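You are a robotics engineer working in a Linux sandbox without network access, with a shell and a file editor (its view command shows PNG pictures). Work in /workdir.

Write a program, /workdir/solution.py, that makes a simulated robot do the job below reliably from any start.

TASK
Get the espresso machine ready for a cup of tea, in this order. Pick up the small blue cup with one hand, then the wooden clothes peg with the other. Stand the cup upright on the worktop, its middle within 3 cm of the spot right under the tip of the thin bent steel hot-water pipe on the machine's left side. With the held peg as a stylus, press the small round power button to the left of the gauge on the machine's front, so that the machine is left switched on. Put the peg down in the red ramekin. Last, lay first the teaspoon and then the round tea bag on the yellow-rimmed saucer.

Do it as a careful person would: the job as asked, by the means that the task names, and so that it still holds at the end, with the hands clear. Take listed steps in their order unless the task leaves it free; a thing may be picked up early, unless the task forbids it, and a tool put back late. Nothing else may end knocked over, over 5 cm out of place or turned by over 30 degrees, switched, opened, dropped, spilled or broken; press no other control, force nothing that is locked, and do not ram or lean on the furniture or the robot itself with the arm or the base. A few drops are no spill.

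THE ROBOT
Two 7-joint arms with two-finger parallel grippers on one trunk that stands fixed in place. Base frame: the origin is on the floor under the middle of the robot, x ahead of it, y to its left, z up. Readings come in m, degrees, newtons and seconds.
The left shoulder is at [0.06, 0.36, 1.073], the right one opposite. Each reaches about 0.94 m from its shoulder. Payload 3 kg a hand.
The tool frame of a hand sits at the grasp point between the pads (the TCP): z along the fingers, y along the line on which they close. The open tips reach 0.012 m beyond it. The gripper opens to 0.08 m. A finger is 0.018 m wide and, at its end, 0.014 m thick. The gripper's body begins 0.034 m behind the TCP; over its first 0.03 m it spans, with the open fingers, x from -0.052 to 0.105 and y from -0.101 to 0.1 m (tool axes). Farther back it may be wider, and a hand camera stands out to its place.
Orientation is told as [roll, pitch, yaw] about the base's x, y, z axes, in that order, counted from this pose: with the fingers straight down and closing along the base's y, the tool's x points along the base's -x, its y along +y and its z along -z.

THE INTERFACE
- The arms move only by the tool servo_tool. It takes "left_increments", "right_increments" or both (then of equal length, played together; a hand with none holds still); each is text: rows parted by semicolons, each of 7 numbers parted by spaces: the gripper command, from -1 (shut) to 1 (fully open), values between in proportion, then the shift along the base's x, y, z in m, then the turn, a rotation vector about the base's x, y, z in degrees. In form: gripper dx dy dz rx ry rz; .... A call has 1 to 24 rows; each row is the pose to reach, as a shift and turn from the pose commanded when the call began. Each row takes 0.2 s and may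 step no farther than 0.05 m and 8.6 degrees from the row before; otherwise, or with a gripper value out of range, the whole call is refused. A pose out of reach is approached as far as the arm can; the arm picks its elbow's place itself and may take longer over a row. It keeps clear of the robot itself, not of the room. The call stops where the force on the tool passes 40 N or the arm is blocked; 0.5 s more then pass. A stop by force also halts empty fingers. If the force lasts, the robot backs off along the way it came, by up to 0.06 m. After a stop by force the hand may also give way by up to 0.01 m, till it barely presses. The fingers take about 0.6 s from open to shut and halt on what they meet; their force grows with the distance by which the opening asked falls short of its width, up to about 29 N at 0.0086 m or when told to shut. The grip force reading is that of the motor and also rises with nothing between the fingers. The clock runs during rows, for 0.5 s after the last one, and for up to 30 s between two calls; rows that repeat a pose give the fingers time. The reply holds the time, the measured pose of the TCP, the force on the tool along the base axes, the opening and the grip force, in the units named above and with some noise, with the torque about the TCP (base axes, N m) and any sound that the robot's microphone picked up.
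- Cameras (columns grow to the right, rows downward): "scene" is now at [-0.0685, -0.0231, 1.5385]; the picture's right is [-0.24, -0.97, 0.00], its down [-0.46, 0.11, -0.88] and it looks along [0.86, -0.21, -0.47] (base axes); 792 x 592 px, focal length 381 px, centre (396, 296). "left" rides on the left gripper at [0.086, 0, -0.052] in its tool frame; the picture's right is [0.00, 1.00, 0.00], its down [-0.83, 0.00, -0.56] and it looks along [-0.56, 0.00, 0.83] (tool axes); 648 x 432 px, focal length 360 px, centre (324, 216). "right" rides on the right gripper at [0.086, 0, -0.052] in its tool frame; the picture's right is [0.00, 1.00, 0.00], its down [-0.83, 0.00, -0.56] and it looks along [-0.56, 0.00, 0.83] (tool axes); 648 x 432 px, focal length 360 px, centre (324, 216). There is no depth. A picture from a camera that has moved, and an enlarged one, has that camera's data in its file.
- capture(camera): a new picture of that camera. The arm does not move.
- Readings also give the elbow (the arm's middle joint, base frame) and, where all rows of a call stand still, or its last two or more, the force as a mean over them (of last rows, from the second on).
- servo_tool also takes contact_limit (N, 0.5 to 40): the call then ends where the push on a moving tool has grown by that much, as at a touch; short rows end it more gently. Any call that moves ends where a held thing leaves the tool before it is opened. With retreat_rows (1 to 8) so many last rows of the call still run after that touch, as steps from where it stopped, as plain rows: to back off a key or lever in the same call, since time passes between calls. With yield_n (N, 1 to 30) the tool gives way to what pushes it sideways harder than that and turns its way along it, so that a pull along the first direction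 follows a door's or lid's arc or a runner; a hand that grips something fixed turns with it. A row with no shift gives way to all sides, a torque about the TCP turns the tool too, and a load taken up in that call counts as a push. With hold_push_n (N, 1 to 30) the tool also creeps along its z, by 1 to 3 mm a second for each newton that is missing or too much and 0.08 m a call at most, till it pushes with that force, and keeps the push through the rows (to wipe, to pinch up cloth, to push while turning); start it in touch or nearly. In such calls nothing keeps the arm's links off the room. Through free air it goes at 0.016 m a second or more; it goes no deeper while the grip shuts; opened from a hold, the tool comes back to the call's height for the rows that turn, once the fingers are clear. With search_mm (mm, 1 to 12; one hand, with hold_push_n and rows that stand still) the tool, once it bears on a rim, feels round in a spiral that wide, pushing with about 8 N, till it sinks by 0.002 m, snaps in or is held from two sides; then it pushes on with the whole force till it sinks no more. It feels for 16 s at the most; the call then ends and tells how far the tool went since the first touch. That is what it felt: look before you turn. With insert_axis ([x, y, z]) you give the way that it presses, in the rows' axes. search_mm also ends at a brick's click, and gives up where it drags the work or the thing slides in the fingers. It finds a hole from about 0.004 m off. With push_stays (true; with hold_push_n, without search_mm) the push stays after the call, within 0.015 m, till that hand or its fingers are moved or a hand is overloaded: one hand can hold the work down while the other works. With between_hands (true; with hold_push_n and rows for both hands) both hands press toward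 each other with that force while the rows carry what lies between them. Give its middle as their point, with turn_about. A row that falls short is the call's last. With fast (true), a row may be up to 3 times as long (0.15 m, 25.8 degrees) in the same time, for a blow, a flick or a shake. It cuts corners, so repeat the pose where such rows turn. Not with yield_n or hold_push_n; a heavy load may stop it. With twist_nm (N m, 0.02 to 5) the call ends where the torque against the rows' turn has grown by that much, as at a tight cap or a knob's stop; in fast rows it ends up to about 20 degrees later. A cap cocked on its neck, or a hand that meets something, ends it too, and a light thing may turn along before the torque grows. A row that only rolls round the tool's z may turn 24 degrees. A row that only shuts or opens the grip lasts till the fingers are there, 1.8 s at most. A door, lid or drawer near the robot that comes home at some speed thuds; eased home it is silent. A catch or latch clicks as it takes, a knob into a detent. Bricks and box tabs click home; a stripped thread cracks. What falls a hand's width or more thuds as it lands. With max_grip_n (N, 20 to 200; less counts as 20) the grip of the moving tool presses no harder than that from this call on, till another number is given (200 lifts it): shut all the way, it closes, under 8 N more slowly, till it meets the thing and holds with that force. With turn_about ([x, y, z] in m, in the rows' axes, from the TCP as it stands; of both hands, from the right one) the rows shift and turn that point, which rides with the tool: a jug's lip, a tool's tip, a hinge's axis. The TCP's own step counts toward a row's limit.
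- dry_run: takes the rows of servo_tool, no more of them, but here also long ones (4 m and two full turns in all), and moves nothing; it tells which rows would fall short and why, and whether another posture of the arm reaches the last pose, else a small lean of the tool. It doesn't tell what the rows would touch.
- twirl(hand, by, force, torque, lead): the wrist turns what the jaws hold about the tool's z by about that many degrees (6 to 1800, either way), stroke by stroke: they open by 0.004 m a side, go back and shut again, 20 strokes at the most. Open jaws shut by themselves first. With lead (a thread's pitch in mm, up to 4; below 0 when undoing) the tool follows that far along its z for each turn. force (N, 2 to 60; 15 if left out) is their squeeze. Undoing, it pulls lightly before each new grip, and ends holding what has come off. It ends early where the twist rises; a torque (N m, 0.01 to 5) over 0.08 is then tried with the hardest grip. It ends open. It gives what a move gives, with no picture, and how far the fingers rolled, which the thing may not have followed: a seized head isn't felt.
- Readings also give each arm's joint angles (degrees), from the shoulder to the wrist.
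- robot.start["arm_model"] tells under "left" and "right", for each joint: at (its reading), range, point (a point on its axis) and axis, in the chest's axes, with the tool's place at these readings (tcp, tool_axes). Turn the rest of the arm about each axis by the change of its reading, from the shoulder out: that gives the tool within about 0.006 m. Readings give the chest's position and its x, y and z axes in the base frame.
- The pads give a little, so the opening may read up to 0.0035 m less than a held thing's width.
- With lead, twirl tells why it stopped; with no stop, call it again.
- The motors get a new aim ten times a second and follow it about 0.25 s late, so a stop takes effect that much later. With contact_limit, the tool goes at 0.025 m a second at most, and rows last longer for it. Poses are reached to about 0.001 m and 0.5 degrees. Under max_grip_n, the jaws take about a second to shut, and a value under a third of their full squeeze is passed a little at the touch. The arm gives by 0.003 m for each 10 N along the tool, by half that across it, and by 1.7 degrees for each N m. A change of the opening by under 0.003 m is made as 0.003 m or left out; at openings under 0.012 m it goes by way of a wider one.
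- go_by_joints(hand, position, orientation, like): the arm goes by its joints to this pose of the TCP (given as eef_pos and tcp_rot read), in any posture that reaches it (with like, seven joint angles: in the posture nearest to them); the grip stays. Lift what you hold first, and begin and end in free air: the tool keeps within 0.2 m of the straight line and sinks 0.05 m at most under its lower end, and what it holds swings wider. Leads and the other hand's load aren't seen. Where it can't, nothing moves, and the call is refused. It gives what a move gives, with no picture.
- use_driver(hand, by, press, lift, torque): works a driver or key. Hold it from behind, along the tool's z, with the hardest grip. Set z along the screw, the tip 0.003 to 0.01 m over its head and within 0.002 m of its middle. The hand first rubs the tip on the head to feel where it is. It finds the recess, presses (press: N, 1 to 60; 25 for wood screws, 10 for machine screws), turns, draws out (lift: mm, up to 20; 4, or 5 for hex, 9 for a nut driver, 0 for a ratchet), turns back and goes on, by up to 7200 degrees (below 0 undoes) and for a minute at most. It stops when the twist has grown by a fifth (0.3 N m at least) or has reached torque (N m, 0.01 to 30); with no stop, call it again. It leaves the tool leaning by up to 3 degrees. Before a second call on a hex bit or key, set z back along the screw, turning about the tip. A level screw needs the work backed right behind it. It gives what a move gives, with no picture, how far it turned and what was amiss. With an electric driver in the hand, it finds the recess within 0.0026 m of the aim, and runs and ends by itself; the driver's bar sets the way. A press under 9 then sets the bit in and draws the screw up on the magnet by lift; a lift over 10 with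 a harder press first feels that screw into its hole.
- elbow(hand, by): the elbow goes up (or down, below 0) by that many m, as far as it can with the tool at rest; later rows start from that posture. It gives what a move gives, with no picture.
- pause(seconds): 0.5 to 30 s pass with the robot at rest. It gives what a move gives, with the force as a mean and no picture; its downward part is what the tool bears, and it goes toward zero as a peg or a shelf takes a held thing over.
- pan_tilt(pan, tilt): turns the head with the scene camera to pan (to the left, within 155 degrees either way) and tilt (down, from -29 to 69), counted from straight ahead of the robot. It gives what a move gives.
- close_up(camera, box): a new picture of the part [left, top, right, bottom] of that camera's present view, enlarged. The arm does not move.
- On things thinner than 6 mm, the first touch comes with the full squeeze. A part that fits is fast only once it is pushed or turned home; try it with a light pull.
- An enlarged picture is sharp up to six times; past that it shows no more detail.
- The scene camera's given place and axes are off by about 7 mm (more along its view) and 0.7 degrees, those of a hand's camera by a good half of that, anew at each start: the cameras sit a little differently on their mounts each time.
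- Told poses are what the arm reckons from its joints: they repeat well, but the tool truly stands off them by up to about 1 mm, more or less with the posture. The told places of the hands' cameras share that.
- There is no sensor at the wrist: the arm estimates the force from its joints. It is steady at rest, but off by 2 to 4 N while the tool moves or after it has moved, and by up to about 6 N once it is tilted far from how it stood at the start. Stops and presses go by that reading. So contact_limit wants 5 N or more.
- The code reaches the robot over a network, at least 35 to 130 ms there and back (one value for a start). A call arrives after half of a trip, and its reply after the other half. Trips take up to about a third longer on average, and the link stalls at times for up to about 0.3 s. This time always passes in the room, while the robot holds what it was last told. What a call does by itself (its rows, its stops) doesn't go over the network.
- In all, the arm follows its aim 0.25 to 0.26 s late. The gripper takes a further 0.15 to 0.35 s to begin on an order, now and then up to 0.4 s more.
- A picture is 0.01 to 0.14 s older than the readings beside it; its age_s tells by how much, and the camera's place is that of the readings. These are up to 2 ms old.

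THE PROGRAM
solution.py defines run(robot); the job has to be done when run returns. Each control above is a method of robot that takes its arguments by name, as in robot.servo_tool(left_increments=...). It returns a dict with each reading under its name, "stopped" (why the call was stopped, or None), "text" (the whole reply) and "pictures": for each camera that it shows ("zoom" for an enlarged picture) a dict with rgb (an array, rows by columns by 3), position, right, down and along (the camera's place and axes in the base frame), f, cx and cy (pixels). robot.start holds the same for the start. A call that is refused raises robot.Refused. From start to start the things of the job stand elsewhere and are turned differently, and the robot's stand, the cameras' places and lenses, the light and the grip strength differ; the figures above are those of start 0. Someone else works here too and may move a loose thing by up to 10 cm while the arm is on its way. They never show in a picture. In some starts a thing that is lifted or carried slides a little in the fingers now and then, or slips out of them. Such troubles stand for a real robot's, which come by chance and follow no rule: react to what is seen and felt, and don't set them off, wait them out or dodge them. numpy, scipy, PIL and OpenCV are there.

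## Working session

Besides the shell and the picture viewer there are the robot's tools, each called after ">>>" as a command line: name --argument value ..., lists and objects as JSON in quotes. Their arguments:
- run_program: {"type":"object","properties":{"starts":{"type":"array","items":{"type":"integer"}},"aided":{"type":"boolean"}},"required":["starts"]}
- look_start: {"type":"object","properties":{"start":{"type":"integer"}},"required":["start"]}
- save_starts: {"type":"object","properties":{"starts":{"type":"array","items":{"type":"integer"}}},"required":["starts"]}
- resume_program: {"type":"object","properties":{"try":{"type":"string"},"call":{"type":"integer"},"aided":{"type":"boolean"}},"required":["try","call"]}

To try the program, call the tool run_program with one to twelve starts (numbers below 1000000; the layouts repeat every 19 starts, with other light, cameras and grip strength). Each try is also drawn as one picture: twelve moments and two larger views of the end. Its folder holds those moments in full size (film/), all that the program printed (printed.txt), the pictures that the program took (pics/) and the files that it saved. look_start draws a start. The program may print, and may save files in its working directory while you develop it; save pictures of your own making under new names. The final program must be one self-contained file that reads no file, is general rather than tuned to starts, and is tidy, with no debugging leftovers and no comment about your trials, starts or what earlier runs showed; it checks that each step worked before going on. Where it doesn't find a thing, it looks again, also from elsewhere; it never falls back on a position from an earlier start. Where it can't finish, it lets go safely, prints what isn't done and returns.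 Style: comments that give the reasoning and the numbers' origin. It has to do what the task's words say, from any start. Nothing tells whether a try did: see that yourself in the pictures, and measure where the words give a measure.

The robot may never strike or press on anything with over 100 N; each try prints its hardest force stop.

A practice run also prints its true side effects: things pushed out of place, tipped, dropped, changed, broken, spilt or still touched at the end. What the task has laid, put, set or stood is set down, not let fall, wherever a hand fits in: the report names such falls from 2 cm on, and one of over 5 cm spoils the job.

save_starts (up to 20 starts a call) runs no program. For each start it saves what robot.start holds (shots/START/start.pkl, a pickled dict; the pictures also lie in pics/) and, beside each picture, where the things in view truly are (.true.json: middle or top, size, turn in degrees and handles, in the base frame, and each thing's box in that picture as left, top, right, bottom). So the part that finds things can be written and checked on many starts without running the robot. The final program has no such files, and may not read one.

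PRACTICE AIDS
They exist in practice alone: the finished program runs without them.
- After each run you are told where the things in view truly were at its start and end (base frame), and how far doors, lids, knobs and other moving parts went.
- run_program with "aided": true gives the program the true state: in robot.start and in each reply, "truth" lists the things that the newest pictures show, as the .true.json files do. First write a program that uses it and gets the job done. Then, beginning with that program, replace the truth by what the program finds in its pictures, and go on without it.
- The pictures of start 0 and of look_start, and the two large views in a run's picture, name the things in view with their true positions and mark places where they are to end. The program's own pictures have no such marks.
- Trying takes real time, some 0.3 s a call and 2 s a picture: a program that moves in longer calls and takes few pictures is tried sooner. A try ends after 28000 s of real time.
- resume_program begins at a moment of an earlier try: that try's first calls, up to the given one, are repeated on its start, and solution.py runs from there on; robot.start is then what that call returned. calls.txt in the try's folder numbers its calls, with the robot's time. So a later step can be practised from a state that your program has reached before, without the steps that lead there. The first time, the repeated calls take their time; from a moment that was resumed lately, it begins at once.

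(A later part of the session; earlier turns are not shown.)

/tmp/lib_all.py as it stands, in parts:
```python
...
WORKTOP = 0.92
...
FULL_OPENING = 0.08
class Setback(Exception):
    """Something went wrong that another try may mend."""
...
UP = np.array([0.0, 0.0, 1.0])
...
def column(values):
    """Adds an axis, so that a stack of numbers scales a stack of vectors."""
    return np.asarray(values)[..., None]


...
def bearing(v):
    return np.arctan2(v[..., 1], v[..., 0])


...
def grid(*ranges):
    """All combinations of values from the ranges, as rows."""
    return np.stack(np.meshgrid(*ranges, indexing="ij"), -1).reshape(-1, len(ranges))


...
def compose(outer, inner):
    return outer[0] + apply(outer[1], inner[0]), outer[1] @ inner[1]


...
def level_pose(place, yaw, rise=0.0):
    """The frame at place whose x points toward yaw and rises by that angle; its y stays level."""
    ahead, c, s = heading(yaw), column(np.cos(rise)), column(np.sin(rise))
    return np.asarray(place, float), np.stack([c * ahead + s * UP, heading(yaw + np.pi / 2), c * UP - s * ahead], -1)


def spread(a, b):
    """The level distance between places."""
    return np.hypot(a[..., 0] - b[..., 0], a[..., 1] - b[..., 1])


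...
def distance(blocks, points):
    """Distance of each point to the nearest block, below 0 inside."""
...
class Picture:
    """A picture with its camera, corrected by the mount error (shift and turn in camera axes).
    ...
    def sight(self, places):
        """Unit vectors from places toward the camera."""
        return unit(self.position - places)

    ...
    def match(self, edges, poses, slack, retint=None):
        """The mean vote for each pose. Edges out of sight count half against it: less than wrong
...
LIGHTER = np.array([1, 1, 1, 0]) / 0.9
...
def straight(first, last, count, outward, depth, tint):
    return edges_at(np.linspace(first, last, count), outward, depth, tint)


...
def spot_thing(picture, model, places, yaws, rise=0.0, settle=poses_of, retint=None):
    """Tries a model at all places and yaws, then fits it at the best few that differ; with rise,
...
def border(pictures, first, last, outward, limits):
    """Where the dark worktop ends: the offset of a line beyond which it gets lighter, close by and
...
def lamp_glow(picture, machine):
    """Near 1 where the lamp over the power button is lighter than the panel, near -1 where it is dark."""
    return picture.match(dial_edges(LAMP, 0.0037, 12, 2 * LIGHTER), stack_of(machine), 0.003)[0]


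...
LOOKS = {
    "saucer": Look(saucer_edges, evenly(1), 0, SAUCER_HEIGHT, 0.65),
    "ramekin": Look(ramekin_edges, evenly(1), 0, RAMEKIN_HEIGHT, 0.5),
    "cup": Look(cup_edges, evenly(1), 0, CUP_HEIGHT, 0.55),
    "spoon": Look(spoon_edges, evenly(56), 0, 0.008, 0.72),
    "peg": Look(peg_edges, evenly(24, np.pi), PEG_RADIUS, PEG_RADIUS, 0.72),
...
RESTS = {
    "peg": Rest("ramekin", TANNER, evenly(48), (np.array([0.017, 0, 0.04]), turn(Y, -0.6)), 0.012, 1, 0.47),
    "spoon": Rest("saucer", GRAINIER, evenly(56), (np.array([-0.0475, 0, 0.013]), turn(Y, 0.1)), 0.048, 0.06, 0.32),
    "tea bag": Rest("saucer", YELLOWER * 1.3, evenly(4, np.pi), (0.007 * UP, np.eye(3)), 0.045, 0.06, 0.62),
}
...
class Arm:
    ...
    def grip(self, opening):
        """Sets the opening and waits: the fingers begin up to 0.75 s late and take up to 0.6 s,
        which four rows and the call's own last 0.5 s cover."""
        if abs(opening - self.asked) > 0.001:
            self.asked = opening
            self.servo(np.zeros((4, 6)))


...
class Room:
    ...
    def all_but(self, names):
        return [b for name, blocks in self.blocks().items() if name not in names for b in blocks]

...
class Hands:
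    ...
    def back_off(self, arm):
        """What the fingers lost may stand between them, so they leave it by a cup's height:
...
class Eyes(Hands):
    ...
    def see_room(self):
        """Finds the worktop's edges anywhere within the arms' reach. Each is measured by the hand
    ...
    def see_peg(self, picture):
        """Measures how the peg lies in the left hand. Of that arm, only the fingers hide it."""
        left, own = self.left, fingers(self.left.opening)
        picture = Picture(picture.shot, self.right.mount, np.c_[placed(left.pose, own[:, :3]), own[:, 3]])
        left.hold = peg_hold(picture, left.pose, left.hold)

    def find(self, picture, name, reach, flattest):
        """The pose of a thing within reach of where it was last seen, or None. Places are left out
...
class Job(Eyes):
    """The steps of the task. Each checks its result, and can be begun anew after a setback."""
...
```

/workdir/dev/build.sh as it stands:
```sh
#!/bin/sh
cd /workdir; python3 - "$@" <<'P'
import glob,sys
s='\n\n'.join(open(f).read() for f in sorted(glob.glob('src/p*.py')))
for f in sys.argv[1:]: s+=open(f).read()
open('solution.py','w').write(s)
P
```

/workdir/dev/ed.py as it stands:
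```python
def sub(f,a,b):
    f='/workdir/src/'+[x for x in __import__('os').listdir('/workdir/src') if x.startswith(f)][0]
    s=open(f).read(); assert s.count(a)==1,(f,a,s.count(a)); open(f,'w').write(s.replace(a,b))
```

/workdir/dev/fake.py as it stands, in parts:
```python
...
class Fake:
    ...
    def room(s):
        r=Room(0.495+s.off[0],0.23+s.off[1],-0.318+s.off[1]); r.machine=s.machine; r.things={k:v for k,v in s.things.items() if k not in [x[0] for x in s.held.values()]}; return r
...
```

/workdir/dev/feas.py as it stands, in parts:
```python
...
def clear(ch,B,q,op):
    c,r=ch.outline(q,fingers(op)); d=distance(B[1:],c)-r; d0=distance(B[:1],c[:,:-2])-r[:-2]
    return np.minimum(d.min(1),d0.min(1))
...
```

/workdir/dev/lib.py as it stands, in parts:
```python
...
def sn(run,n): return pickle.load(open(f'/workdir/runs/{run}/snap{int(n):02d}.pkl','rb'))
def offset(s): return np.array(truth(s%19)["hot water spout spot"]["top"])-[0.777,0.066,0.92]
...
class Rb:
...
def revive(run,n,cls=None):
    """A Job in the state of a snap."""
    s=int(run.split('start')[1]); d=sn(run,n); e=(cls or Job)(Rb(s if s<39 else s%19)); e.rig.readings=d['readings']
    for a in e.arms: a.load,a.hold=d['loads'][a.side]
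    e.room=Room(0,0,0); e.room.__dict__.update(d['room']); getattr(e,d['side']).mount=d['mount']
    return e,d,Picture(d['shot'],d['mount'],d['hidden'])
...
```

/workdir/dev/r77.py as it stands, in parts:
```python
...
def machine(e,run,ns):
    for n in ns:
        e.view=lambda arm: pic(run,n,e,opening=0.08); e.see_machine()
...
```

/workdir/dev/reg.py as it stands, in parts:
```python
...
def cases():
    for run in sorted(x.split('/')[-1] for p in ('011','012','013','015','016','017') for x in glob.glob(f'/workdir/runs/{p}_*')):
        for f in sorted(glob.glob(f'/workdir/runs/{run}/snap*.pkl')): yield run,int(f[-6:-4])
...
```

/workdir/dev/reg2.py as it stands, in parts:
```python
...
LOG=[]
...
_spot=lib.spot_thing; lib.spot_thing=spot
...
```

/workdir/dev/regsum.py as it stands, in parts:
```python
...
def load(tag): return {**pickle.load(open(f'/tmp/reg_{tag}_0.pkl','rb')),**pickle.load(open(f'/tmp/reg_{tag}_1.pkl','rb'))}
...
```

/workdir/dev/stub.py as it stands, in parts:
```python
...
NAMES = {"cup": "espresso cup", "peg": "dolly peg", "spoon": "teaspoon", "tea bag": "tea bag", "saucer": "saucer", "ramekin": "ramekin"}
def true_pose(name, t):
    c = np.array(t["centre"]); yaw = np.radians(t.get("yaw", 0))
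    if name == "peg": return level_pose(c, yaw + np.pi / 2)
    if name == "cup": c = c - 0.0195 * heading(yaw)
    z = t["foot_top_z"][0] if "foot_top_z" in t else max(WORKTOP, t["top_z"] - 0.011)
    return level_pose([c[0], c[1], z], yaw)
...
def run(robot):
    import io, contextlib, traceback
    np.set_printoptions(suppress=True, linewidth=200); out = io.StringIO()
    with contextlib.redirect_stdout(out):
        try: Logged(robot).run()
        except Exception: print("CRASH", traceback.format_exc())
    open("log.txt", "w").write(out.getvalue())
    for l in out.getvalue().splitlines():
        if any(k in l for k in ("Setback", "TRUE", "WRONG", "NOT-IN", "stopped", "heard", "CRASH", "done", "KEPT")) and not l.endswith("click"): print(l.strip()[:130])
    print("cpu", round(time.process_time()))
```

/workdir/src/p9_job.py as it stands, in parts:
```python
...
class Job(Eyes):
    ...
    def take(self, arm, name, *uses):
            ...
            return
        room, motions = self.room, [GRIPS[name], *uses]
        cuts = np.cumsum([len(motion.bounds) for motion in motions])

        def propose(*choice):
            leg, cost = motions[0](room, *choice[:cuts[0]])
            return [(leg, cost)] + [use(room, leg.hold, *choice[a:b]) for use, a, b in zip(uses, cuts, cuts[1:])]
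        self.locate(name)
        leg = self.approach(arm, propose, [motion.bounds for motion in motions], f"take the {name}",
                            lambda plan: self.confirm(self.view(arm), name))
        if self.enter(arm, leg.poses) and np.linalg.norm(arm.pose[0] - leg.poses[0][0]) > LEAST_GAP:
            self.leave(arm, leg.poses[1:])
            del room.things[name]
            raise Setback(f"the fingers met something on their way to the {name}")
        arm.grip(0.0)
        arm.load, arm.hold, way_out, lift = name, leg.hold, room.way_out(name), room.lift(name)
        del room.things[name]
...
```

```bash
cd /workdir; python3 - <<'P'
import sys; sys.path.insert(0,'dev')
from ed import sub
sub('p3','so that edge is taken twice as broad."""','so that edge is taken 1.5 times as broad."""')
sub('p3','bowl * [0.021, 0.013, 0], 2 * bowl, 0.004, tint)])','bowl * [0.0215, 0.0135, 0], 1.5 * bowl, 0.005, tint)])')
sub('p3','0.048, 0.06, 0.32)','0.048, 0.06, 0.35)')
P
cd dev; cat > t45.py <<'P'
# false scores anywhere on the worktop, and true scores in the wanted approach views
from reg2 import *
import reg2
part=int(sys.argv[1]); F={n:[] for n in LOOKS}; T={n:[] for n in LOOKS}
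for i,(run,n) in enumerate(cases()):
    if i%2!=part: continue
    d=sn(run,n)
    if not d.get('room') or not d['truth'] or 'loads' not in d or d['room']['machine'] is None or d['side']=='scene': continue
    e,d,P=revive(run,n); r=e.room; r.handled=set(); k=run[1:3]+'/'+run[9:]+f'/{n}'
    log=open(f'/workdir/runs/{run}/log.txt').read().split(f' snap {n} ')[1].split('\n')[1]
    for name in LOOKS:
        t=d['truth'].get(NAMES[name])
        if d['tag']=='approach' and f"glance ('{name}',)" in log and t:
            tp=true_pose(name,t); r.last_seen[name]=tp[0]; LOG.clear(); e.find(P,name,0.012,0); sc,pose=LOG[0][1]; T[name].append((round(float(sc),2),pose and round(1000*spread(pose[0],tp[0])),k))
        if i%8<2 and name not in (e.left.load,e.right.load):
            places=grid(r.front+np.arange(0,0.45,0.004),np.arange(r.hob,r.wall,0.004),[WORKTOP+LOOKS[name].origin]); c=true_pose(name,t)[0] if t else r.last_seen.get(name,np.zeros(3))
            s=P.sight(places); rays=(places+(LOOKS[name].top-LOOKS[name].origin)*UP)[:,None]+s[:,None]*column(np.arange(12)*0.008)
            ok=(distance(r.all_but({name,'worktop',*(() if name in RESTS else RESTS)}),rays).min(1)>0)&(s[:,2]>0.3)&(s@P.axes[:,2]<-0.5)&(spread(places,c)>0.09)
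            sc,pose=_spot0(P,LOOKS[name].model,places[ok],LOOKS[name].yaws) if 0 else reg2._spot(P,LOOKS[name].model,places[ok],LOOKS[name].yaws)
            if pose and spread(pose[0],c)>0.08 and pose[0][0]>r.front+0.005: F[name].append((round(float(sc),2),k))
pickle.dump((T,F),open(f'/tmp/t45_{part}.pkl','wb'))
P
export OMP_NUM_THREADS=1 OPENBLAS_NUM_THREADS=1; python3 t45.py 0 & (sleep 1; python3 t45.py 1); wait; python3 - <<'P'
import pickle
a,b=[pickle.load(open(f'/tmp/t45_{i}.pkl','rb')) for i in (0,1)]
for n in a[0]: print(n,'\n true',len(a[0][n]+b[0][n]),sorted(a[0][n]+b[0][n],key=lambda x:x[0])[:6],'\n false',sorted(a[1][n]+b[1][n])[::-1][:7])
P
```

```text
saucer 
 true 29 [(0.84, 1, '15/73/17'), (0.85, 2, '13/66/15'), (0.86, 1, '13/61/18'), (0.87, 1, '13/65/16'), (0.87, 0, '13/58/16'), (0.87, 3, '13/59/16')] 
 false [(0.37, '13/62/4'), (0.34, '13/59/4'), (0.33, '12/50/5'), (0.32, '11/45/11'), (0.3, '12/53/15'), (0.28, '13/61/7'), (0.28, '13/61/15')]
ramekin 
 true 0 [] 
 false [(0.44, '13/58/10'), (0.4, '13/59/4'), (0.4, '13/57/16'), (0.39, '12/52/27'), (0.39, '12/51/4'), (0.39, '11/49/12'), (0.38, '12/50/13')]
cup 
 true 29 [(0.64, 3, '13/61/9'), (0.73, 1, '13/65/5'), (0.73, 1, '13/68/5'), (0.74, 2, '15/73/5'), (0.78, 1, '15/77/5'), (0.79, 1, '12/50/5')] 
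 false [(0.52, '13/68/22'), (0.51, '13/59/20'), (0.46, '13/65/23'), (0.46, '12/55/23'), (0.45, '15/71/23'), (0.45, '13/62/12'), (0.44, '13/67/22')]
spoon 
 true 27 [(0.91, 3, '15/77/12'), (0.91, 3, '11/49/13'), (0.91, 0, '13/58/12'), (0.93, 3, '11/39/13'), (0.93, 4, '12/51/15'), (0.94, 2, '13/68/13')] 
 false [(0.76, '13/57/8'), (0.69, '12/50/12'), (0.66, '12/50/4'), (0.65, '13/65/7'), (0.65, '13/63/4'), (0.65, '13/59/4'), (0.65, '12/56/7')]
peg 
 true 27 [(0.78, 4, '12/52/6'), (0.82, 0, '11/45/6'), (0.85, 3, '15/77/6'), (0.86, 0, '12/50/6'), (0.87, 2, '11/46/6'), (0.87, 2, '12/55/7')] 
 false [(0.73, '13/62/4'), (0.71, '11/49/4'), (0.7, '13/59/4'), (0.69, '12/50/4'), (0.66, '13/58/17'), (0.66, '12/51/4'), (0.65, '13/60/13')]
tea bag 
 true 26 [(1.0, 1, '11/49/16'), (1.0, 1, '12/50/18'), (1.0, 0, '12/52/20'), (1.0, 1, '12/53/17'), (1.0, 1, '12/55/17'), (1.0, 3, '12/56/15')] 
 false [(0.71, '12/56/23'), (0.65, '12/52/27'), (0.65, '12/52/10'), (0.65, '11/47/10'), (0.64, '11/47/11'), (0.63, '12/55/24'), (0.62, '13/63/5')]
```

```bash
cd /workdir/dev; cat > t46.py <<'P'
from reg import *
import lib
if sys.argv[1]=='a':
    out=[]; _m=Picture.match
    for s in range(39):
        e=Job(Rb(s)); calls=[]
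        def call(*a,**k): raise Setback('head')
        e.rig.call=call; best=[]
        def b(pictures,first,last,outward,limits):
            offsets=np.arange(*limits,0.001); edges=straight(np.r_[first,WORKTOP],np.r_[last,WORKTOP],40,outward,1,-LIGHTER); poses=level_pose(np.outer(offsets,np.abs(outward)),0*offsets)
            best.append(max(np.mean([p.match(edges,poses,slack) for slack in (0.002,0.005,0.012,0.025)],0).max() for p in e.first_pictures)); return border(pictures,first,last,outward,limits)
        lib.border=b
        try: e.see_room()
        except Setback as x: print(s,x,best); continue
        r=e.room; o=offset(s); out.append([r.front-o[0],r.wall-o[1],r.hob-o[1],*best])
    out=np.array(out); print(out.min(0),out.max(0))
else:
    _c=lib.climb; S=[]; G=[]; PN=[]
    def c(*a): r=_c(*a); last[:]=[r]; return r
    last=[]; lib.climb=c
    for run,n in cases():
        d=sn(run,n)
        if not d.get('room') or not d['truth'] or 'loads' not in d or d['side']!='right' or d['loads']['left'][0]!='peg' or d['tag'] not in ('see_machine','look'): continue
        e,d,P=revive(run,n); t=d['truth'].get('dolly peg')
        if not t: continue
        e.see_peg(P); p=compose(e.left.pose,e.left.hold)
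        S.append((round(float(last[0][1]),2),round(1000*np.linalg.norm(p[0]-t['centre']),1),run[1:3]+'/'+run[9:]+f'/{n}'))
        if d['tag']=='see_machine':
            G.append(round(float(lamp_glow(P,e.room.machine)),2)); PN.append(round(float(spot_thing(P,panel_edges,e.room.machine[0]+grid(*[np.arange(-3,4)*0.004]*2,[0]),bearing(e.room.machine[1][:,0])+np.array([-0.02,0.02]),0.003)[0]),2))
    print(len(S),sorted(S)[:10],'\nworst',sorted(S,key=lambda x:-x[1])[:8],'\nglow',sorted(G,key=abs)[:10],'panel',sorted(PN)[:10])
P
export OMP_NUM_THREADS=1 OPENBLAS_NUM_THREADS=1; python3 t46.py a & (sleep 1; python3 t46.py b); wait
```

```text
[ 0.483   0.225  -0.323   0.7576  0.9987  0.7397] [ 0.507   0.234  -0.313   0.9941  1.      0.973 ]
89 [(0.32, np.float64(4.0), '12/55/9'), (0.33, np.float64(1.8), '13/68/8'), (0.34, np.float64(5.4), '12/55/10'), (0.36, np.float64(5.2), '12/52/10'), (0.38, np.float64(0.3), '11/47/8'), (0.38, np.float64(2.9), '13/68/9'), (0.39, np.float64(2.7), '13/57/9'), (0.4, np.float64(0.8), '13/65/11'), (0.4, np.float64(1.7), '13/66/8'), (0.41, np.float64(0.8), '11/39/9')] 
worst [(0.45, np.float64(10.9), '15/73/10'), (0.34, np.float64(5.4), '12/55/10'), (0.36, np.float64(5.2), '12/52/10'), (0.51, np.float64(5.1), '11/45/13'), (0.55, np.float64(4.6), '13/59/10'), (0.47, np.float64(4.4), '13/58/10'), (0.32, np.float64(4.0), '12/55/9'), (0.45, np.float64(3.8), '13/64/12')] 
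glow [-0.98, -1.0, 1.0, -1.0, -1.0, -1.0, 1.0, -1.0, 1.0, -1.0] panel [0.89, 0.89, 0.89, 0.9, 0.91, 0.92, 0.92, 0.92, 0.92, 0.92]
```

```bash
cd /workdir; python3 - <<'P'
import sys; sys.path.insert(0,'dev')
from ed import sub
sub('p3','The hold stays as it was where less than a third of the outline shows."""','The hold stays as it was where less than a quarter of the outline shows."""')
sub('p3','if shown > 0.35 else hold','if shown > 0.25 else hold')
P
cat > dev/stress.py <<'P'

# ================= development stress test: drops loads on purpose
_Logged = Logged
class Logged(_Logged):
    def __init__(self, robot):
        super().__init__(robot)
        self.dice = np.random.default_rng(int(time.time() * 1000) % 100000)
        self.left_to_drop = {n: int(self.dice.integers(0, 3)) for n in DROP}
        for arm in self.arms:
            def hop(q, arm=arm, plain=arm.hop):
                name = arm.load
                if name in self.left_to_drop:
                    self.left_to_drop[name] -= 1
                    if self.left_to_drop[name] < 0:
                        for f in self.dice.uniform(0.1, 1, 12):
                            mid = arm.q + f * (q - arm.q); p = compose(arm.chain.pose(mid[None]), arm.hold)[0][0]
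                            if p[2] - WORKTOP < DROP[name]:
                                del self.left_to_drop[name]; plain(mid); print("   TRUE DROP", name, p.round(3))
                                arm.grip(FULL_OPENING if name in ("cup", "tea bag") else 0.035)
                                if name == "cup":
                                    arm.load = None; self.room.last_seen[name] = p; self.back_off(arm); raise Setback("the cup was dropped")
                                arm.grip(0.0); break
                return plain(q)
            arm.hop = hop
DROP = {"cup": 0.05, "peg": 0.09, "spoon": 0.09, "tea bag": 0.09}
P
sh dev/build.sh dev/stub.py dev/stress.py; sed -i 's/if any(k in l for k in ("Setback", "TRUE", "WRONG", "NOT-IN", "stopped", "heard",/if any(k in l for k in ("Setback", "TRUE", "WRONG", "NOT-IN",/' dev/stub.py; sh dev/build.sh dev/stub.py dev/stress.py
```

```text
(no output)
```

>>> run_program --starts '[1,2,3,4,5,6,7,8]' --aided true

```text
start 1: the program ran to its end; ended at 345 s after 135 calls; force stops 0; side effects: teaspoon was dropped, not set down; teaspoon was let fall 6 cm into its place; picture: runs/016_start1/film.png
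truly, at the start (base frame, m): espresso cup middle [0.699, -0.11, 0.949], turned 0.0 degrees; dolly peg middle [0.6, 0.149, 0.926], turned 0.0 degrees; hot water spout spot top [0.777, 0.066, 0.92], turned 0.0 degrees; espresso power button middle [0.824, -0.02, 1.203], slid to -0.0 (shut 0.0, open 0.003); ramekin middle [0.57, 0.02, 0.943], turned 0.0 degrees; teaspoon middle [0.72, -0.24, 0.927], turned 0.0 degrees; saucer middle [0.59, -0.23, 0.929], turned 0.0 degrees; tea bag middle [0.56, -0.12, 0.925]
truly, at the end (base frame, m): espresso cup middle [0.781, 0.071, 0.949], turned 26.0 degrees; dolly peg middle [0.559, 0.007, 0.959], turned -28.0 degrees; ramekin middle [0.57, 0.02, 0.943], turned 0.0 degrees; teaspoon middle [0.667, -0.195, 0.928], turned 90.0 degrees; saucer middle [0.59, -0.23, 0.929], turned 0.0 degrees; tea bag middle [0.56, -0.12, 0.925]; fridge door middle [0.511, 0.574, 1.486], turned to 0.0 degrees (shut 0.0, open 100.0)
truly, parts that move: espresso power button slides from 0 (shut) to 3 (open) mm: -0 at the start, -0 to 2.3 on the way, -0 at the end; fridge door turns from 0 (shut) to 100 (open) degrees: 0 at the start, 0 to 0 on the way, 0 at the end; brew button slides from 0 (shut) to 3 (open) mm: -0 at the start, -0 to -0 on the way, -0 at the end; hot water dial turns from 0 (shut) to 90 (open) degrees: 0 at the start, 0 to 0 on the way, 0 at the end; group head clamp slides from 0 (shut) to 9 (open) mm: 0 at the start, 0 to 0 on the way, 0 at the end; kettle lid turns from 0 (shut) to 82 (open) degrees: -0 at the start, -0 to -0 on the way, -0 at the end; kettle switch turns from 0 (shut) to 14 (open) degrees: 0 at the start, 0 to 0 on the way, 0 at the end; cutlery top drawer slides from 0 (shut) to 420 (open) mm: 0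 at the start, 0 to 0 on the way, 0 at the end
TRUE DROP cup [ 0.719 -0.105  0.965]
Setback: the cup was dropped.
TRUE moved cup [ 0.699 -0.11   0.949] [0.717, -0.09, 0.949] 0
Setback: the cup slipped out of the fingers.
TRUE hold off peg tool mm [ 4.3  0.4 17.5] 42 open 0.0126
TRUE hold off peg tool mm [ 4.6  0.2 17.6] 42 open 0.0126
TRUE moved cup [ 0.707 -0.098  0.949] [0.781, 0.071, 0.949] 0
TRUE hold off peg tool mm [ 4.4  0.4 17.6] 42 open 0.0126
TRUE hold off peg tool mm [ 4.  -0.8 21.3] 56 open 0.0126
Setback: the fingers missed the spoon.
TRUE moved spoon [ 0.72  -0.24   0.927] [0.809, -0.286, 0.927] 18
TRUE DROP spoon [ 0.751 -0.221  0.977]
Setback: the spoon slipped out of the fingers.
TRUE moved spoon [ 0.809 -0.286  0.927] [0.667, -0.195, 0.928] 176
Setback: the right arm finds no way to take the spoon.
Setback: the right arm finds no way to take the spoon.
Setback: the right arm finds no way to take the spoon.
Setback: the right arm finds no way to take the spoon.
Setback: the right arm finds no way to take the spoon.
Setback: the right arm finds no way to take the spoon.
Not done: lay the teaspoon on the saucer; lay the tea bag on the saucer.
cpu 132

start 2: the program ran to its end; ended at 306 s after 162 calls; force stops 0; side effects: none; picture: runs/016_start2/film.png
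truly, at the start (base frame, m): espresso cup middle [0.684, 0.041, 0.949], turned 0.0 degrees; dolly peg middle [0.713, 0.214, 0.926], turned -157.0 degrees; hot water spout spot top [0.777, 0.116, 0.92], turned 0.0 degrees; espresso power button middle [0.824, 0.03, 1.203], slid to -0.0 (shut 0.0, open 0.003); ramekin middle [0.527, 0.203, 0.943], turned -85.0 degrees; teaspoon middle [0.748, -0.168, 0.927], turned 26.0 degrees; saucer middle [0.59, -0.18, 0.929], turned 0.0 degrees; tea bag middle [0.56, -0.07, 0.925]; fridge door middle [0.511, 0.624, 1.486], turned to 0.0 degrees (shut 0.0, open 100.0)
truly, at the end (base frame, m): espresso cup middle [0.786, 0.124, 0.949], turned 38.0 degrees; dolly peg middle [0.536, 0.214, 0.959], turned -29.0 degrees; hot water spout spot top [0.777, 0.116, 0.92], turned 0.0 degrees; espresso power button middle [0.824, 0.03, 1.203], slid to -0.0 (shut 0.0, open 0.003); ramekin middle [0.527, 0.202, 0.943], turned -85.0 degrees; teaspoon middle [0.559, -0.185, 0.94], turned 38.0 degrees; saucer middle [0.588, -0.186, 0.929], turned 14.0 degrees; tea bag middle [0.601, -0.21, 0.933]
truly, parts that move: espresso power button slides from 0 (shut) to 3 (open) mm: -0 at the start, -0 to 3 on the way, -0 at the end; fridge door turns from 0 (shut) to 100 (open) degrees: 0 at the start, 0 to 0 on the way, 0 at the end; brew button slides from 0 (shut) to 3 (open) mm: -0 at the start, -0 to -0 on the way, -0 at the end; hot water dial turns from 0 (shut) to 90 (open) degrees: 0 at the start, 0 to 0 on the way, 0 at the end; group head clamp slides from 0 (shut) to 9 (open) mm: 0 at the start, 0 to 0 on the way, 0 at the end; kettle lid turns from 0 (shut) to 82 (open) degrees: -0 at the start, -0 to -0 on the way, -0 at the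 end; kettle switch turns from 0 (shut) to 14 (open) degrees: 0 at the start, 0 to 0 on the way, 0 at the end; cutlery top drawer slides from 0 (shut) to 420 (open) mm: 0 at the start, 0 to 0 on the way, 0 at the end
TRUE DROP cup [ 0.697 -0.047  0.959]
Setback: the cup was dropped.
TRUE moved cup [0.684 0.041 0.949] [0.713, -0.04, 0.949] 0
Setback: the cup slipped out of the fingers.
TRUE moved cup [ 0.713 -0.04   0.949] [0.733, -0.072, 0.949] 0
TRUE hold off peg tool mm [ 5.  -0.1 -0.5] 33 open 0.0132
TRUE hold off peg tool mm [ 4.  -0.6 -0.7] 51 open 0.0132
TRUE DROP spoon [ 0.666 -0.162  0.988]
Setback: the spoon slipped out of the fingers.
TRUE moved spoon [ 0.748 -0.168  0.927] [0.655, -0.169, 0.937] 12
TRUE hold off spoon tool mm [ 1.8  3.7 -8.8] 91 open 0.002
TRUE moved saucer [ 0.59  -0.18   0.929] [0.588, -0.186, 0.929] 0
TRUE DROP tea bag [ 0.599 -0.206  1.003]
Setback: the tea bag slipped out of the fingers.
TRUE moved tea bag [ 0.56  -0.07   0.925] [0.593, -0.199, 0.933] None
All done.
cpu 56

start 3: the program ran to its end; ended at 311 s after 159 calls; force stops 0; side effects: teaspoon was dropped, not set down; teaspoon was let fall 6 cm into its place; picture: runs/016_start3/film.png
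truly, at the start (base frame, m): espresso cup middle [0.739, 0.068, 0.949], turned 0.0 degrees; dolly peg middle [0.748, 0.182, 0.926], turned 32.0 degrees; hot water spout spot top [0.827, 0.116, 0.92], turned 0.0 degrees; espresso power button middle [0.874, 0.03, 1.203], slid to -0.0 (shut 0.0, open 0.003); ramekin middle [0.581, 0.162, 0.943], turned 104.0 degrees; teaspoon middle [0.826, -0.178, 0.927], turned -126.0 degrees; saucer middle [0.64, -0.18, 0.929], turned 0.0 degrees; tea bag middle [0.61, -0.07, 0.925]; fridge door middle [0.561, 0.624, 1.486], turned to 0.0 degrees (shut 0.0, open 100.0)
truly, at the end (base frame, m): espresso cup middle [0.839, 0.12, 0.949], turned 13.0 degrees; dolly peg middle [0.569, 0.164, 0.958], turned -173.0 degrees; hot water spout spot top [0.827, 0.116, 0.92], turned 0.0 degrees; espresso power button middle [0.874, 0.03, 1.203], slid to -0.0 (shut 0.0, open 0.003); ramekin middle [0.581, 0.162, 0.943], turned 104.0 degrees; teaspoon middle [0.658, -0.167, 0.944], turned -26.0 degrees; saucer middle [0.64, -0.18, 0.929], turned -1.0 degrees; tea bag middle [0.632, -0.203, 0.933]
truly, parts that move: espresso power button slides from 0 (shut) to 3 (open) mm: -0 at the start, -0 to 3 on the way, -0 at the end; fridge door turns from 0 (shut) to 100 (open) degrees: 0 at the start, 0 to 0 on the way, 0 at the end; brew button slides from 0 (shut) to 3 (open) mm: -0 at the start, -0 to -0 on the way, -0 at the end; hot water dial turns from 0 (shut) to 90 (open) degrees: 0 at the start, 0 to 0 on the way, 0 at the end; group head clamp slides from 0 (shut) to 9 (open) mm: 0 at the start, 0 to 0 on the way, 0 at the end; kettle lid turns from 0 (shut) to 82 (open) degrees: -0 at the start, -0 to -0 on the way, -0 at the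 end; kettle switch turns from 0 (shut) to 14 (open) degrees: 0 at the start, 0 to 0 on the way, 0 at the end; cutlery top drawer slides from 0 (shut) to 420 (open) mm: 0 at the start, 0 to 0 on the way, 0 at the end
TRUE DROP cup [0.71  0.057 0.943]
Setback: the cup was dropped.
TRUE moved cup [0.739 0.068 0.949] [0.729, 0.054, 0.949] 0
TRUE DROP spoon [ 0.657 -0.161  1.006]
Setback: the spoon slipped out of the fingers.
TRUE moved spoon [ 0.826 -0.178  0.927] [0.661, -0.161, 0.941] 6
TRUE hold off spoon tool mm [-1.6 -0.9 -4.7] 4 open 0.0053
TRUE DROP tea bag [ 0.627 -0.096  1.001]
Setback: the tea bag slipped out of the fingers.
TRUE moved tea bag [ 0.61  -0.07   0.925] [0.63, -0.096, 0.925] None
All done.
cpu 49

start 4: the program ran to its end; ended at 275 s after 145 calls; force stops 0; side effects: none; picture: runs/016_start4/film.png
truly, at the start (base frame, m): espresso cup middle [0.783, -0.16, 0.949], turned 0.0 degrees; dolly peg middle [0.764, 0.065, 0.926], turned -148.0 degrees; hot water spout spot top [0.877, 0.016, 0.92], turned 0.0 degrees; ramekin middle [0.669, -0.067, 0.943], turned 105.0 degrees; teaspoon middle [0.867, -0.269, 0.927], turned 158.0 degrees; saucer middle [0.69, -0.28, 0.929], turned 0.0 degrees; tea bag middle [0.66, -0.17, 0.925]; fridge door middle [0.611, 0.524, 1.486], turned to 0.0 degrees (shut 0.0, open 100.0)
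truly, at the end (base frame, m): espresso cup middle [0.888, 0.018, 0.949], turned 3.0 degrees; dolly peg middle [0.664, -0.082, 0.96], turned 149.0 degrees; hot water spout spot top [0.877, 0.016, 0.92], turned 0.0 degrees; ramekin middle [0.669, -0.067, 0.943], turned 105.0 degrees; teaspoon middle [0.706, -0.268, 0.945], turned -41.0 degrees; saucer middle [0.69, -0.28, 0.929], turned 0.0 degrees; tea bag middle [0.677, -0.288, 0.933]
truly, parts that move: fridge door turns from 0 (shut) to 100 (open) degrees: 0 at the start, 0 to 0 on the way, 0 at the end; hot water dial turns from 0 (shut) to 90 (open) degrees: 0 at the start, 0 to 0 on the way, 0 at the end; group head clamp slides from 0 (shut) to 9 (open) mm: 0 at the start, 0 to 0 on the way, 0 at the end; kettle lid turns from 0 (shut) to 82 (open) degrees: -0 at the start, -0 to -0 on the way, -0 at the end; espresso power button slides from 0 (shut) to 3 (open) mm: -0 at the start, -0 to 2.3 on the way, -0 at the end; brew button slides from 0 (shut) to 3 (open) mm: -0 at the start, -0 to -0 on the way, -0 at the end; cutlery top drawer slides from 0 (shut) to 420 (open) mm: 0 at the start, 0 to 0 on the way, 0 at the end; kettle switch turns from 0 (shut) to 14 (open) degrees: 0 at the start, 0 to 0 on the way, 0 at the end
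TRUE DROP cup [ 0.807 -0.061  0.955]
Setback: the cup was dropped.
TRUE moved cup [ 0.822 -0.061  0.949] [0.888, 0.018, 0.949] 0
TRUE DROP spoon [ 0.713 -0.276  0.988]
Setback: the spoon slipped out of the fingers.
TRUE moved spoon [ 0.867 -0.269  0.927] [0.715, -0.276, 0.943] 17
Setback: things keep moving as the right hand comes to take the spoon.
TRUE hold off spoon tool mm [ 6.4  0.  -6.5] 16 open 0.0049
All done.
cpu 57

start 5: the program ran to its end; ended at 159 s after 67 calls; force stops 0; side effects: espresso cup tipped; picture: runs/016_start5/film.png
truly, at the start (base frame, m): espresso cup middle [0.868, -0.159, 0.949], turned 0.0 degrees; dolly peg middle [0.778, 0.085, 0.926], turned -3.0 degrees; hot water spout spot top [0.877, 0.066, 0.92], turned 0.0 degrees; ramekin middle [0.678, -0.015, 0.943], turned 164.0 degrees; teaspoon middle [0.864, -0.224, 0.927], turned 175.0 degrees; saucer middle [0.69, -0.23, 0.929], turned 0.0 degrees; tea bag middle [0.66, -0.12, 0.925]
truly, at the end (base frame, m): espresso cup middle [0.913, -0.12, 0.942], turned 86.0 degrees; dolly peg middle [0.778, 0.085, 0.926], turned -3.0 degrees; hot water spout spot top [0.877, 0.066, 0.92], turned 0.0 degrees; ramekin middle [0.678, -0.015, 0.943], turned 164.0 degrees; teaspoon middle [0.864, -0.224, 0.927], turned 175.0 degrees; saucer middle [0.69, -0.23, 0.929], turned 0.0 degrees; tea bag middle [0.66, -0.12, 0.925]
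truly, parts that move: hot water dial turns from 0 (shut) to 90 (open) degrees: 0 at the start, 0 to 0 on the way, 0 at the end; group head clamp slides from 0 (shut) to 9 (open) mm: 0 at the start, 0 to 0 on the way, 0 at the end; kettle lid turns from 0 (shut) to 82 (open) degrees: -0 at the start, -0 to -0 on the way, -0 at the end; espresso power button slides from 0 (shut) to 3 (open) mm: -0 at the start, -0 to -0 on the way, -0 at the end; brew button slides from 0 (shut) to 3 (open) mm: -0 at the start, -0 to -0 on the way, -0 at the end; kettle switch turns from 0 (shut) to 14 (open) degrees: 0 at the start, 0 to 0 on the way, 0 at the end; mug cupboard door turns from 0 (shut) to 100 (open) degrees: 0 at the start, 0 to 0 on the way, 0 at the end; cutlery top drawer slides from 0 (shut) to 420 (open) mm: 0 at the start, 0 to 0 on the way, 0 at the end
TRUE DROP cup [ 0.849 -0.134  0.958]
Setback: the cup was dropped.
TRUE moved cup [ 0.868 -0.159  0.949] [0.913, -0.12, 0.942] 88
Setback: the right arm finds no way to take the cup.
Setback: the right arm finds no way to take the cup.
Setback: the cup is not where it was.
Setback: the right arm finds no way to take the cup.
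Setback: the cup is not where it was.
Setback: the cup is nowhere to be seen.
Setback: the cup is nowhere to be seen.
Not done: pick up the peg; stand the cup under the pipe; switch the machine on; put the peg in the ramekin; lay the teaspoon on th
cpu 54

start 6: the program ran to its end; ended at 510 s after 231 calls; force stops 0; side effects: teaspoon was dropped, not set down; teaspoon was let fall 7 cm into its place; picture: runs/016_start6/film.png
truly, at the start (base frame, m): espresso cup middle [0.774, -0.124, 0.949], turned 0.0 degrees; dolly peg middle [0.718, 0.137, 0.926], turned 143.0 degrees; hot water spout spot top [0.827, 0.116, 0.92], turned 0.0 degrees; espresso power button middle [0.874, 0.03, 1.203], slid to -0.0 (shut 0.0, open 0.003); ramekin middle [0.608, 0.044, 0.943], turned 79.0 degrees; teaspoon middle [0.799, -0.21, 0.927], turned -15.0 degrees; saucer middle [0.64, -0.18, 0.929], turned 0.0 degrees; tea bag middle [0.61, -0.07, 0.925]
truly, at the end (base frame, m): espresso cup middle [0.834, 0.12, 0.949], turned 17.0 degrees; dolly peg middle [0.592, 0.045, 0.96], turned 93.0 degrees; hot water spout spot top [0.827, 0.116, 0.92], turned 0.0 degrees; espresso power button middle [0.874, 0.03, 1.203], slid to -0.0 (shut 0.0, open 0.003); ramekin middle [0.608, 0.044, 0.943], turned 79.0 degrees; teaspoon middle [0.621, -0.21, 0.936], turned 39.0 degrees; saucer middle [0.64, -0.18, 0.929], turned 0.0 degrees; tea bag middle [0.621, -0.163, 0.933]
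truly, parts that move: espresso power button slides from 0 (shut) to 3 (open) mm: -0 at the start, -0 to 2.6 on the way, -0 at the end; brew button slides from 0 (shut) to 3 (open) mm: -0 at the start, -0 to -0 on the way, -0 at the end; hot water dial turns from 0 (shut) to 90 (open) degrees: 0 at the start, 0 to 0 on the way, 0 at the end; group head clamp slides from 0 (shut) to 9 (open) mm: 0 at the start, 0 to 0 on the way, 0 at the end; kettle lid turns from 0 (shut) to 82 (open) degrees: -0 at the start, -0 to -0 on the way, -0 at the end; kettle switch turns from 0 (shut) to 14 (open) degrees: 0 at the start, 0 to 0 on the way, 0 at the end; cutlery top drawer slides from 0 (shut) to 420 (open) mm: 0 at the start, 0 to 0 on the way, 0 at the end; far hob knob turns from 0 (shut) to 160 (open) degrees: 0 at the start, 0 to 0 on the way, 0 at the end
Setback: the cup slipped out of the fingers.
TRUE moved cup [ 0.774 -0.124  0.949] [0.764, -0.119, 0.949] 0
TRUE DROP cup [ 0.733 -0.084  0.962]
Setback: the cup was dropped.
TRUE moved cup [ 0.764 -0.119  0.949] [0.744, -0.104, 0.949] 0
Setback: the cup slipped out of the fingers.
TRUE moved cup [ 0.744 -0.104  0.949] [0.715, -0.11, 0.949] 0
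TRUE hold off peg tool mm [-3.3  1.   2.2] 62 open 0.0132
Setback: the fingers missed the spoon.
TRUE DROP spoon [ 0.635 -0.171  1.008]
Setback: the spoon slipped out of the fingers.
TRUE moved spoon [ 0.8   -0.207  0.927] [0.628, -0.206, 0.936] 176
Setback: the fingers missed the spoon.
Setback: the fingers missed the spoon.
Setback: the fingers missed the spoon.
Setback: the fingers missed the spoon.
TRUE moved spoon [ 0.625 -0.208  0.936] [0.621, -0.21, 0.936] 176
Setback: the fingers missed the spoon.
TRUE DROP tea bag [ 0.645 -0.11   0.992]
Setback: the tea bag slipped out of the fingers.
TRUE moved tea bag [ 0.61  -0.07   0.925] [0.615, -0.093, 0.926] None
All done.
cpu 150

start 7: the program ran to its end; ended at 305 s after 164 calls; force stops 0; side effects: none; picture: runs/016_start7/film.png
truly, at the start (base frame, m): espresso cup middle [0.679, -0.106, 0.949], turned 0.0 degrees; dolly peg middle [0.656, 0.101, 0.926], turned 30.0 degrees; hot water spout spot top [0.777, 0.066, 0.92], turned 0.0 degrees; espresso power button middle [0.824, -0.02, 1.203], slid to -0.0 (shut 0.0, open 0.003); ramekin middle [0.527, 0.104, 0.943], turned -107.0 degrees; teaspoon middle [0.773, -0.248, 0.927], turned 78.0 degrees; saucer middle [0.59, -0.23, 0.929], turned 0.0 degrees; tea bag middle [0.56, -0.12, 0.925]; hot water dial middle [0.841, 0.08, 1.203], turned to 0.0 degrees (shut 0.0, open 90.0); fridge door middle [0.511, 0.574, 1.486], turned to 0.0 degrees (shut 0.0, open 100.0); brew button middle [0.895, -0.075, 1.203], slid to -0.0 (shut 0.0, open 0.003)
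truly, at the end (base frame, m): espresso cup middle [0.778, 0.071, 0.949], turned 17.0 degrees; dolly peg middle [0.512, 0.098, 0.959], turned -174.0 degrees; ramekin middle [0.526, 0.104, 0.943], turned -107.0 degrees; teaspoon middle [0.567, -0.232, 0.94], turned 46.0 degrees; saucer middle [0.59, -0.23, 0.929], turned 0.0 degrees; tea bag middle [0.61, -0.253, 0.933]; fridge door middle [0.511, 0.574, 1.486], turned to 0.0 degrees (shut 0.0, open 100.0)
truly, parts that move: espresso power button slides from 0 (shut) to 3 (open) mm: -0 at the start, -0 to 2.2 on the way, -0 at the end; hot water dial turns from 0 (shut) to 90 (open) degrees: 0 at the start, 0 to 0 on the way, 0 at the end; fridge door turns from 0 (shut) to 100 (open) degrees: 0 at the start, 0 to 0 on the way, 0 at the end; brew button slides from 0 (shut) to 3 (open) mm: -0 at the start, -0 to -0 on the way, -0 at the end; group head clamp slides from 0 (shut) to 9 (open) mm: 0 at the start, 0 to 0 on the way, 0 at the end; kettle lid turns from 0 (shut) to 82 (open) degrees: -0 at the start, -0 to -0 on the way, -0 at the end; kettle switch turns from 0 (shut) to 14 (open) degrees: 0 at the start, 0 to 0 on the way, 0 at the end; cutlery top drawer slides from 0 (shut) to 420 (open) mm: 0 at the start, 0 to 0 on the way, 0 at the end
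TRUE moved cup [ 0.679 -0.106  0.949] [0.709, -0.168, 0.949] 0
Setback: the cup is not where it was.
TRUE DROP cup [ 0.716 -0.124  0.961]
Setback: the cup was dropped.
TRUE moved cup [ 0.709 -0.168  0.949] [0.71, -0.109, 0.949] 0
TRUE DROP peg [ 0.666 -0.045  1.008]
Setback: the peg slipped out of the fingers.
TRUE DROP spoon [ 0.702 -0.194  0.982]
Setback: the spoon slipped out of the fingers.
TRUE moved spoon [ 0.773 -0.248  0.927] [0.693, -0.194, 0.927] 13
All done.
cpu 61

start 8: the program ran to its end; ended at 148 s after 88 calls; force stops 0; side effects: espresso cup tipped; espresso cup was dropped, not set down; picture: runs/016_start8/film.png
truly, at the start (base frame, m): espresso cup middle [0.665, 0.058, 0.949], turned 0.0 degrees; dolly peg middle [0.648, 0.21, 0.926], turned -121.0 degrees; hot water spout spot top [0.777, 0.166, 0.92], turned 0.0 degrees; espresso power button middle [0.824, 0.08, 1.203], slid to -0.0 (shut 0.0, open 0.003); ramekin middle [0.526, 0.163, 0.943], turned 96.0 degrees; teaspoon middle [0.763, -0.133, 0.927], turned 105.0 degrees; saucer middle [0.553, -0.149, 0.929], turned -82.0 degrees; tea bag middle [0.56, -0.02, 0.925]
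truly, at the end (base frame, m): espresso cup middle [0.771, 0.07, 0.942], turned 118.0 degrees; dolly peg middle [0.648, 0.21, 0.926], turned -121.0 degrees; hot water spout spot top [0.777, 0.166, 0.92], turned 0.0 degrees; espresso power button middle [0.824, 0.08, 1.203], slid to -0.0 (shut 0.0, open 0.003); ramekin middle [0.526, 0.163, 0.943], turned 96.0 degrees; teaspoon middle [0.763, -0.133, 0.927], turned 105.0 degrees; saucer middle [0.553, -0.149, 0.929], turned -82.0 degrees; tea bag middle [0.56, -0.02, 0.925]
truly, parts that move: espresso power button slides from 0 (shut) to 3 (open) mm: -0 at the start, -0 to -0 on the way, -0 at the end; brew button slides from 0 (shut) to 3 (open) mm: -0 at the start, -0 to -0 on the way, -0 at the end; hot water dial turns from 0 (shut) to 90 (open) degrees: 0 at the start, 0 to 0 on the way, 0 at the end; group head clamp slides from 0 (shut) to 9 (open) mm: 0 at the start, 0 to 0 on the way, 0 at the end; kettle lid turns from 0 (shut) to 82 (open) degrees: -0 at the start, -0 to -0 on the way, -0 at the end; kettle switch turns from 0 (shut) to 14 (open) degrees: 0 at the start, 0 to 0 on the way, 0 at the end; cutlery top drawer slides from 0 (shut) to 420 (open) mm: 0 at the start, 0 to 0 on the way, 0 at the end; far hob knob turns from 0 (shut) to 160 (open) degrees: 0 at the start, 0 to 0 on the way, 0 at the end
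TRUE DROP cup [0.718 0.021 0.965]
Setback: the cup was dropped.
TRUE moved cup [0.665 0.058 0.949] [0.771, 0.07, 0.942] 88
Setback: the cup is nowhere to be seen.
Setback: the cup is nowhere to be seen.
Setback: the cup is nowhere to be seen.
Setback: the cup is nowhere to be seen.
Setback: the cup is nowhere to be seen.
Setback: the cup is nowhere to be seen.
Setback: the cup is nowhere to be seen.
Not done: pick up the peg; stand the cup under the pipe; switch the machine on; put the peg in the ramekin; lay the teaspoon on th
cpu 33
```

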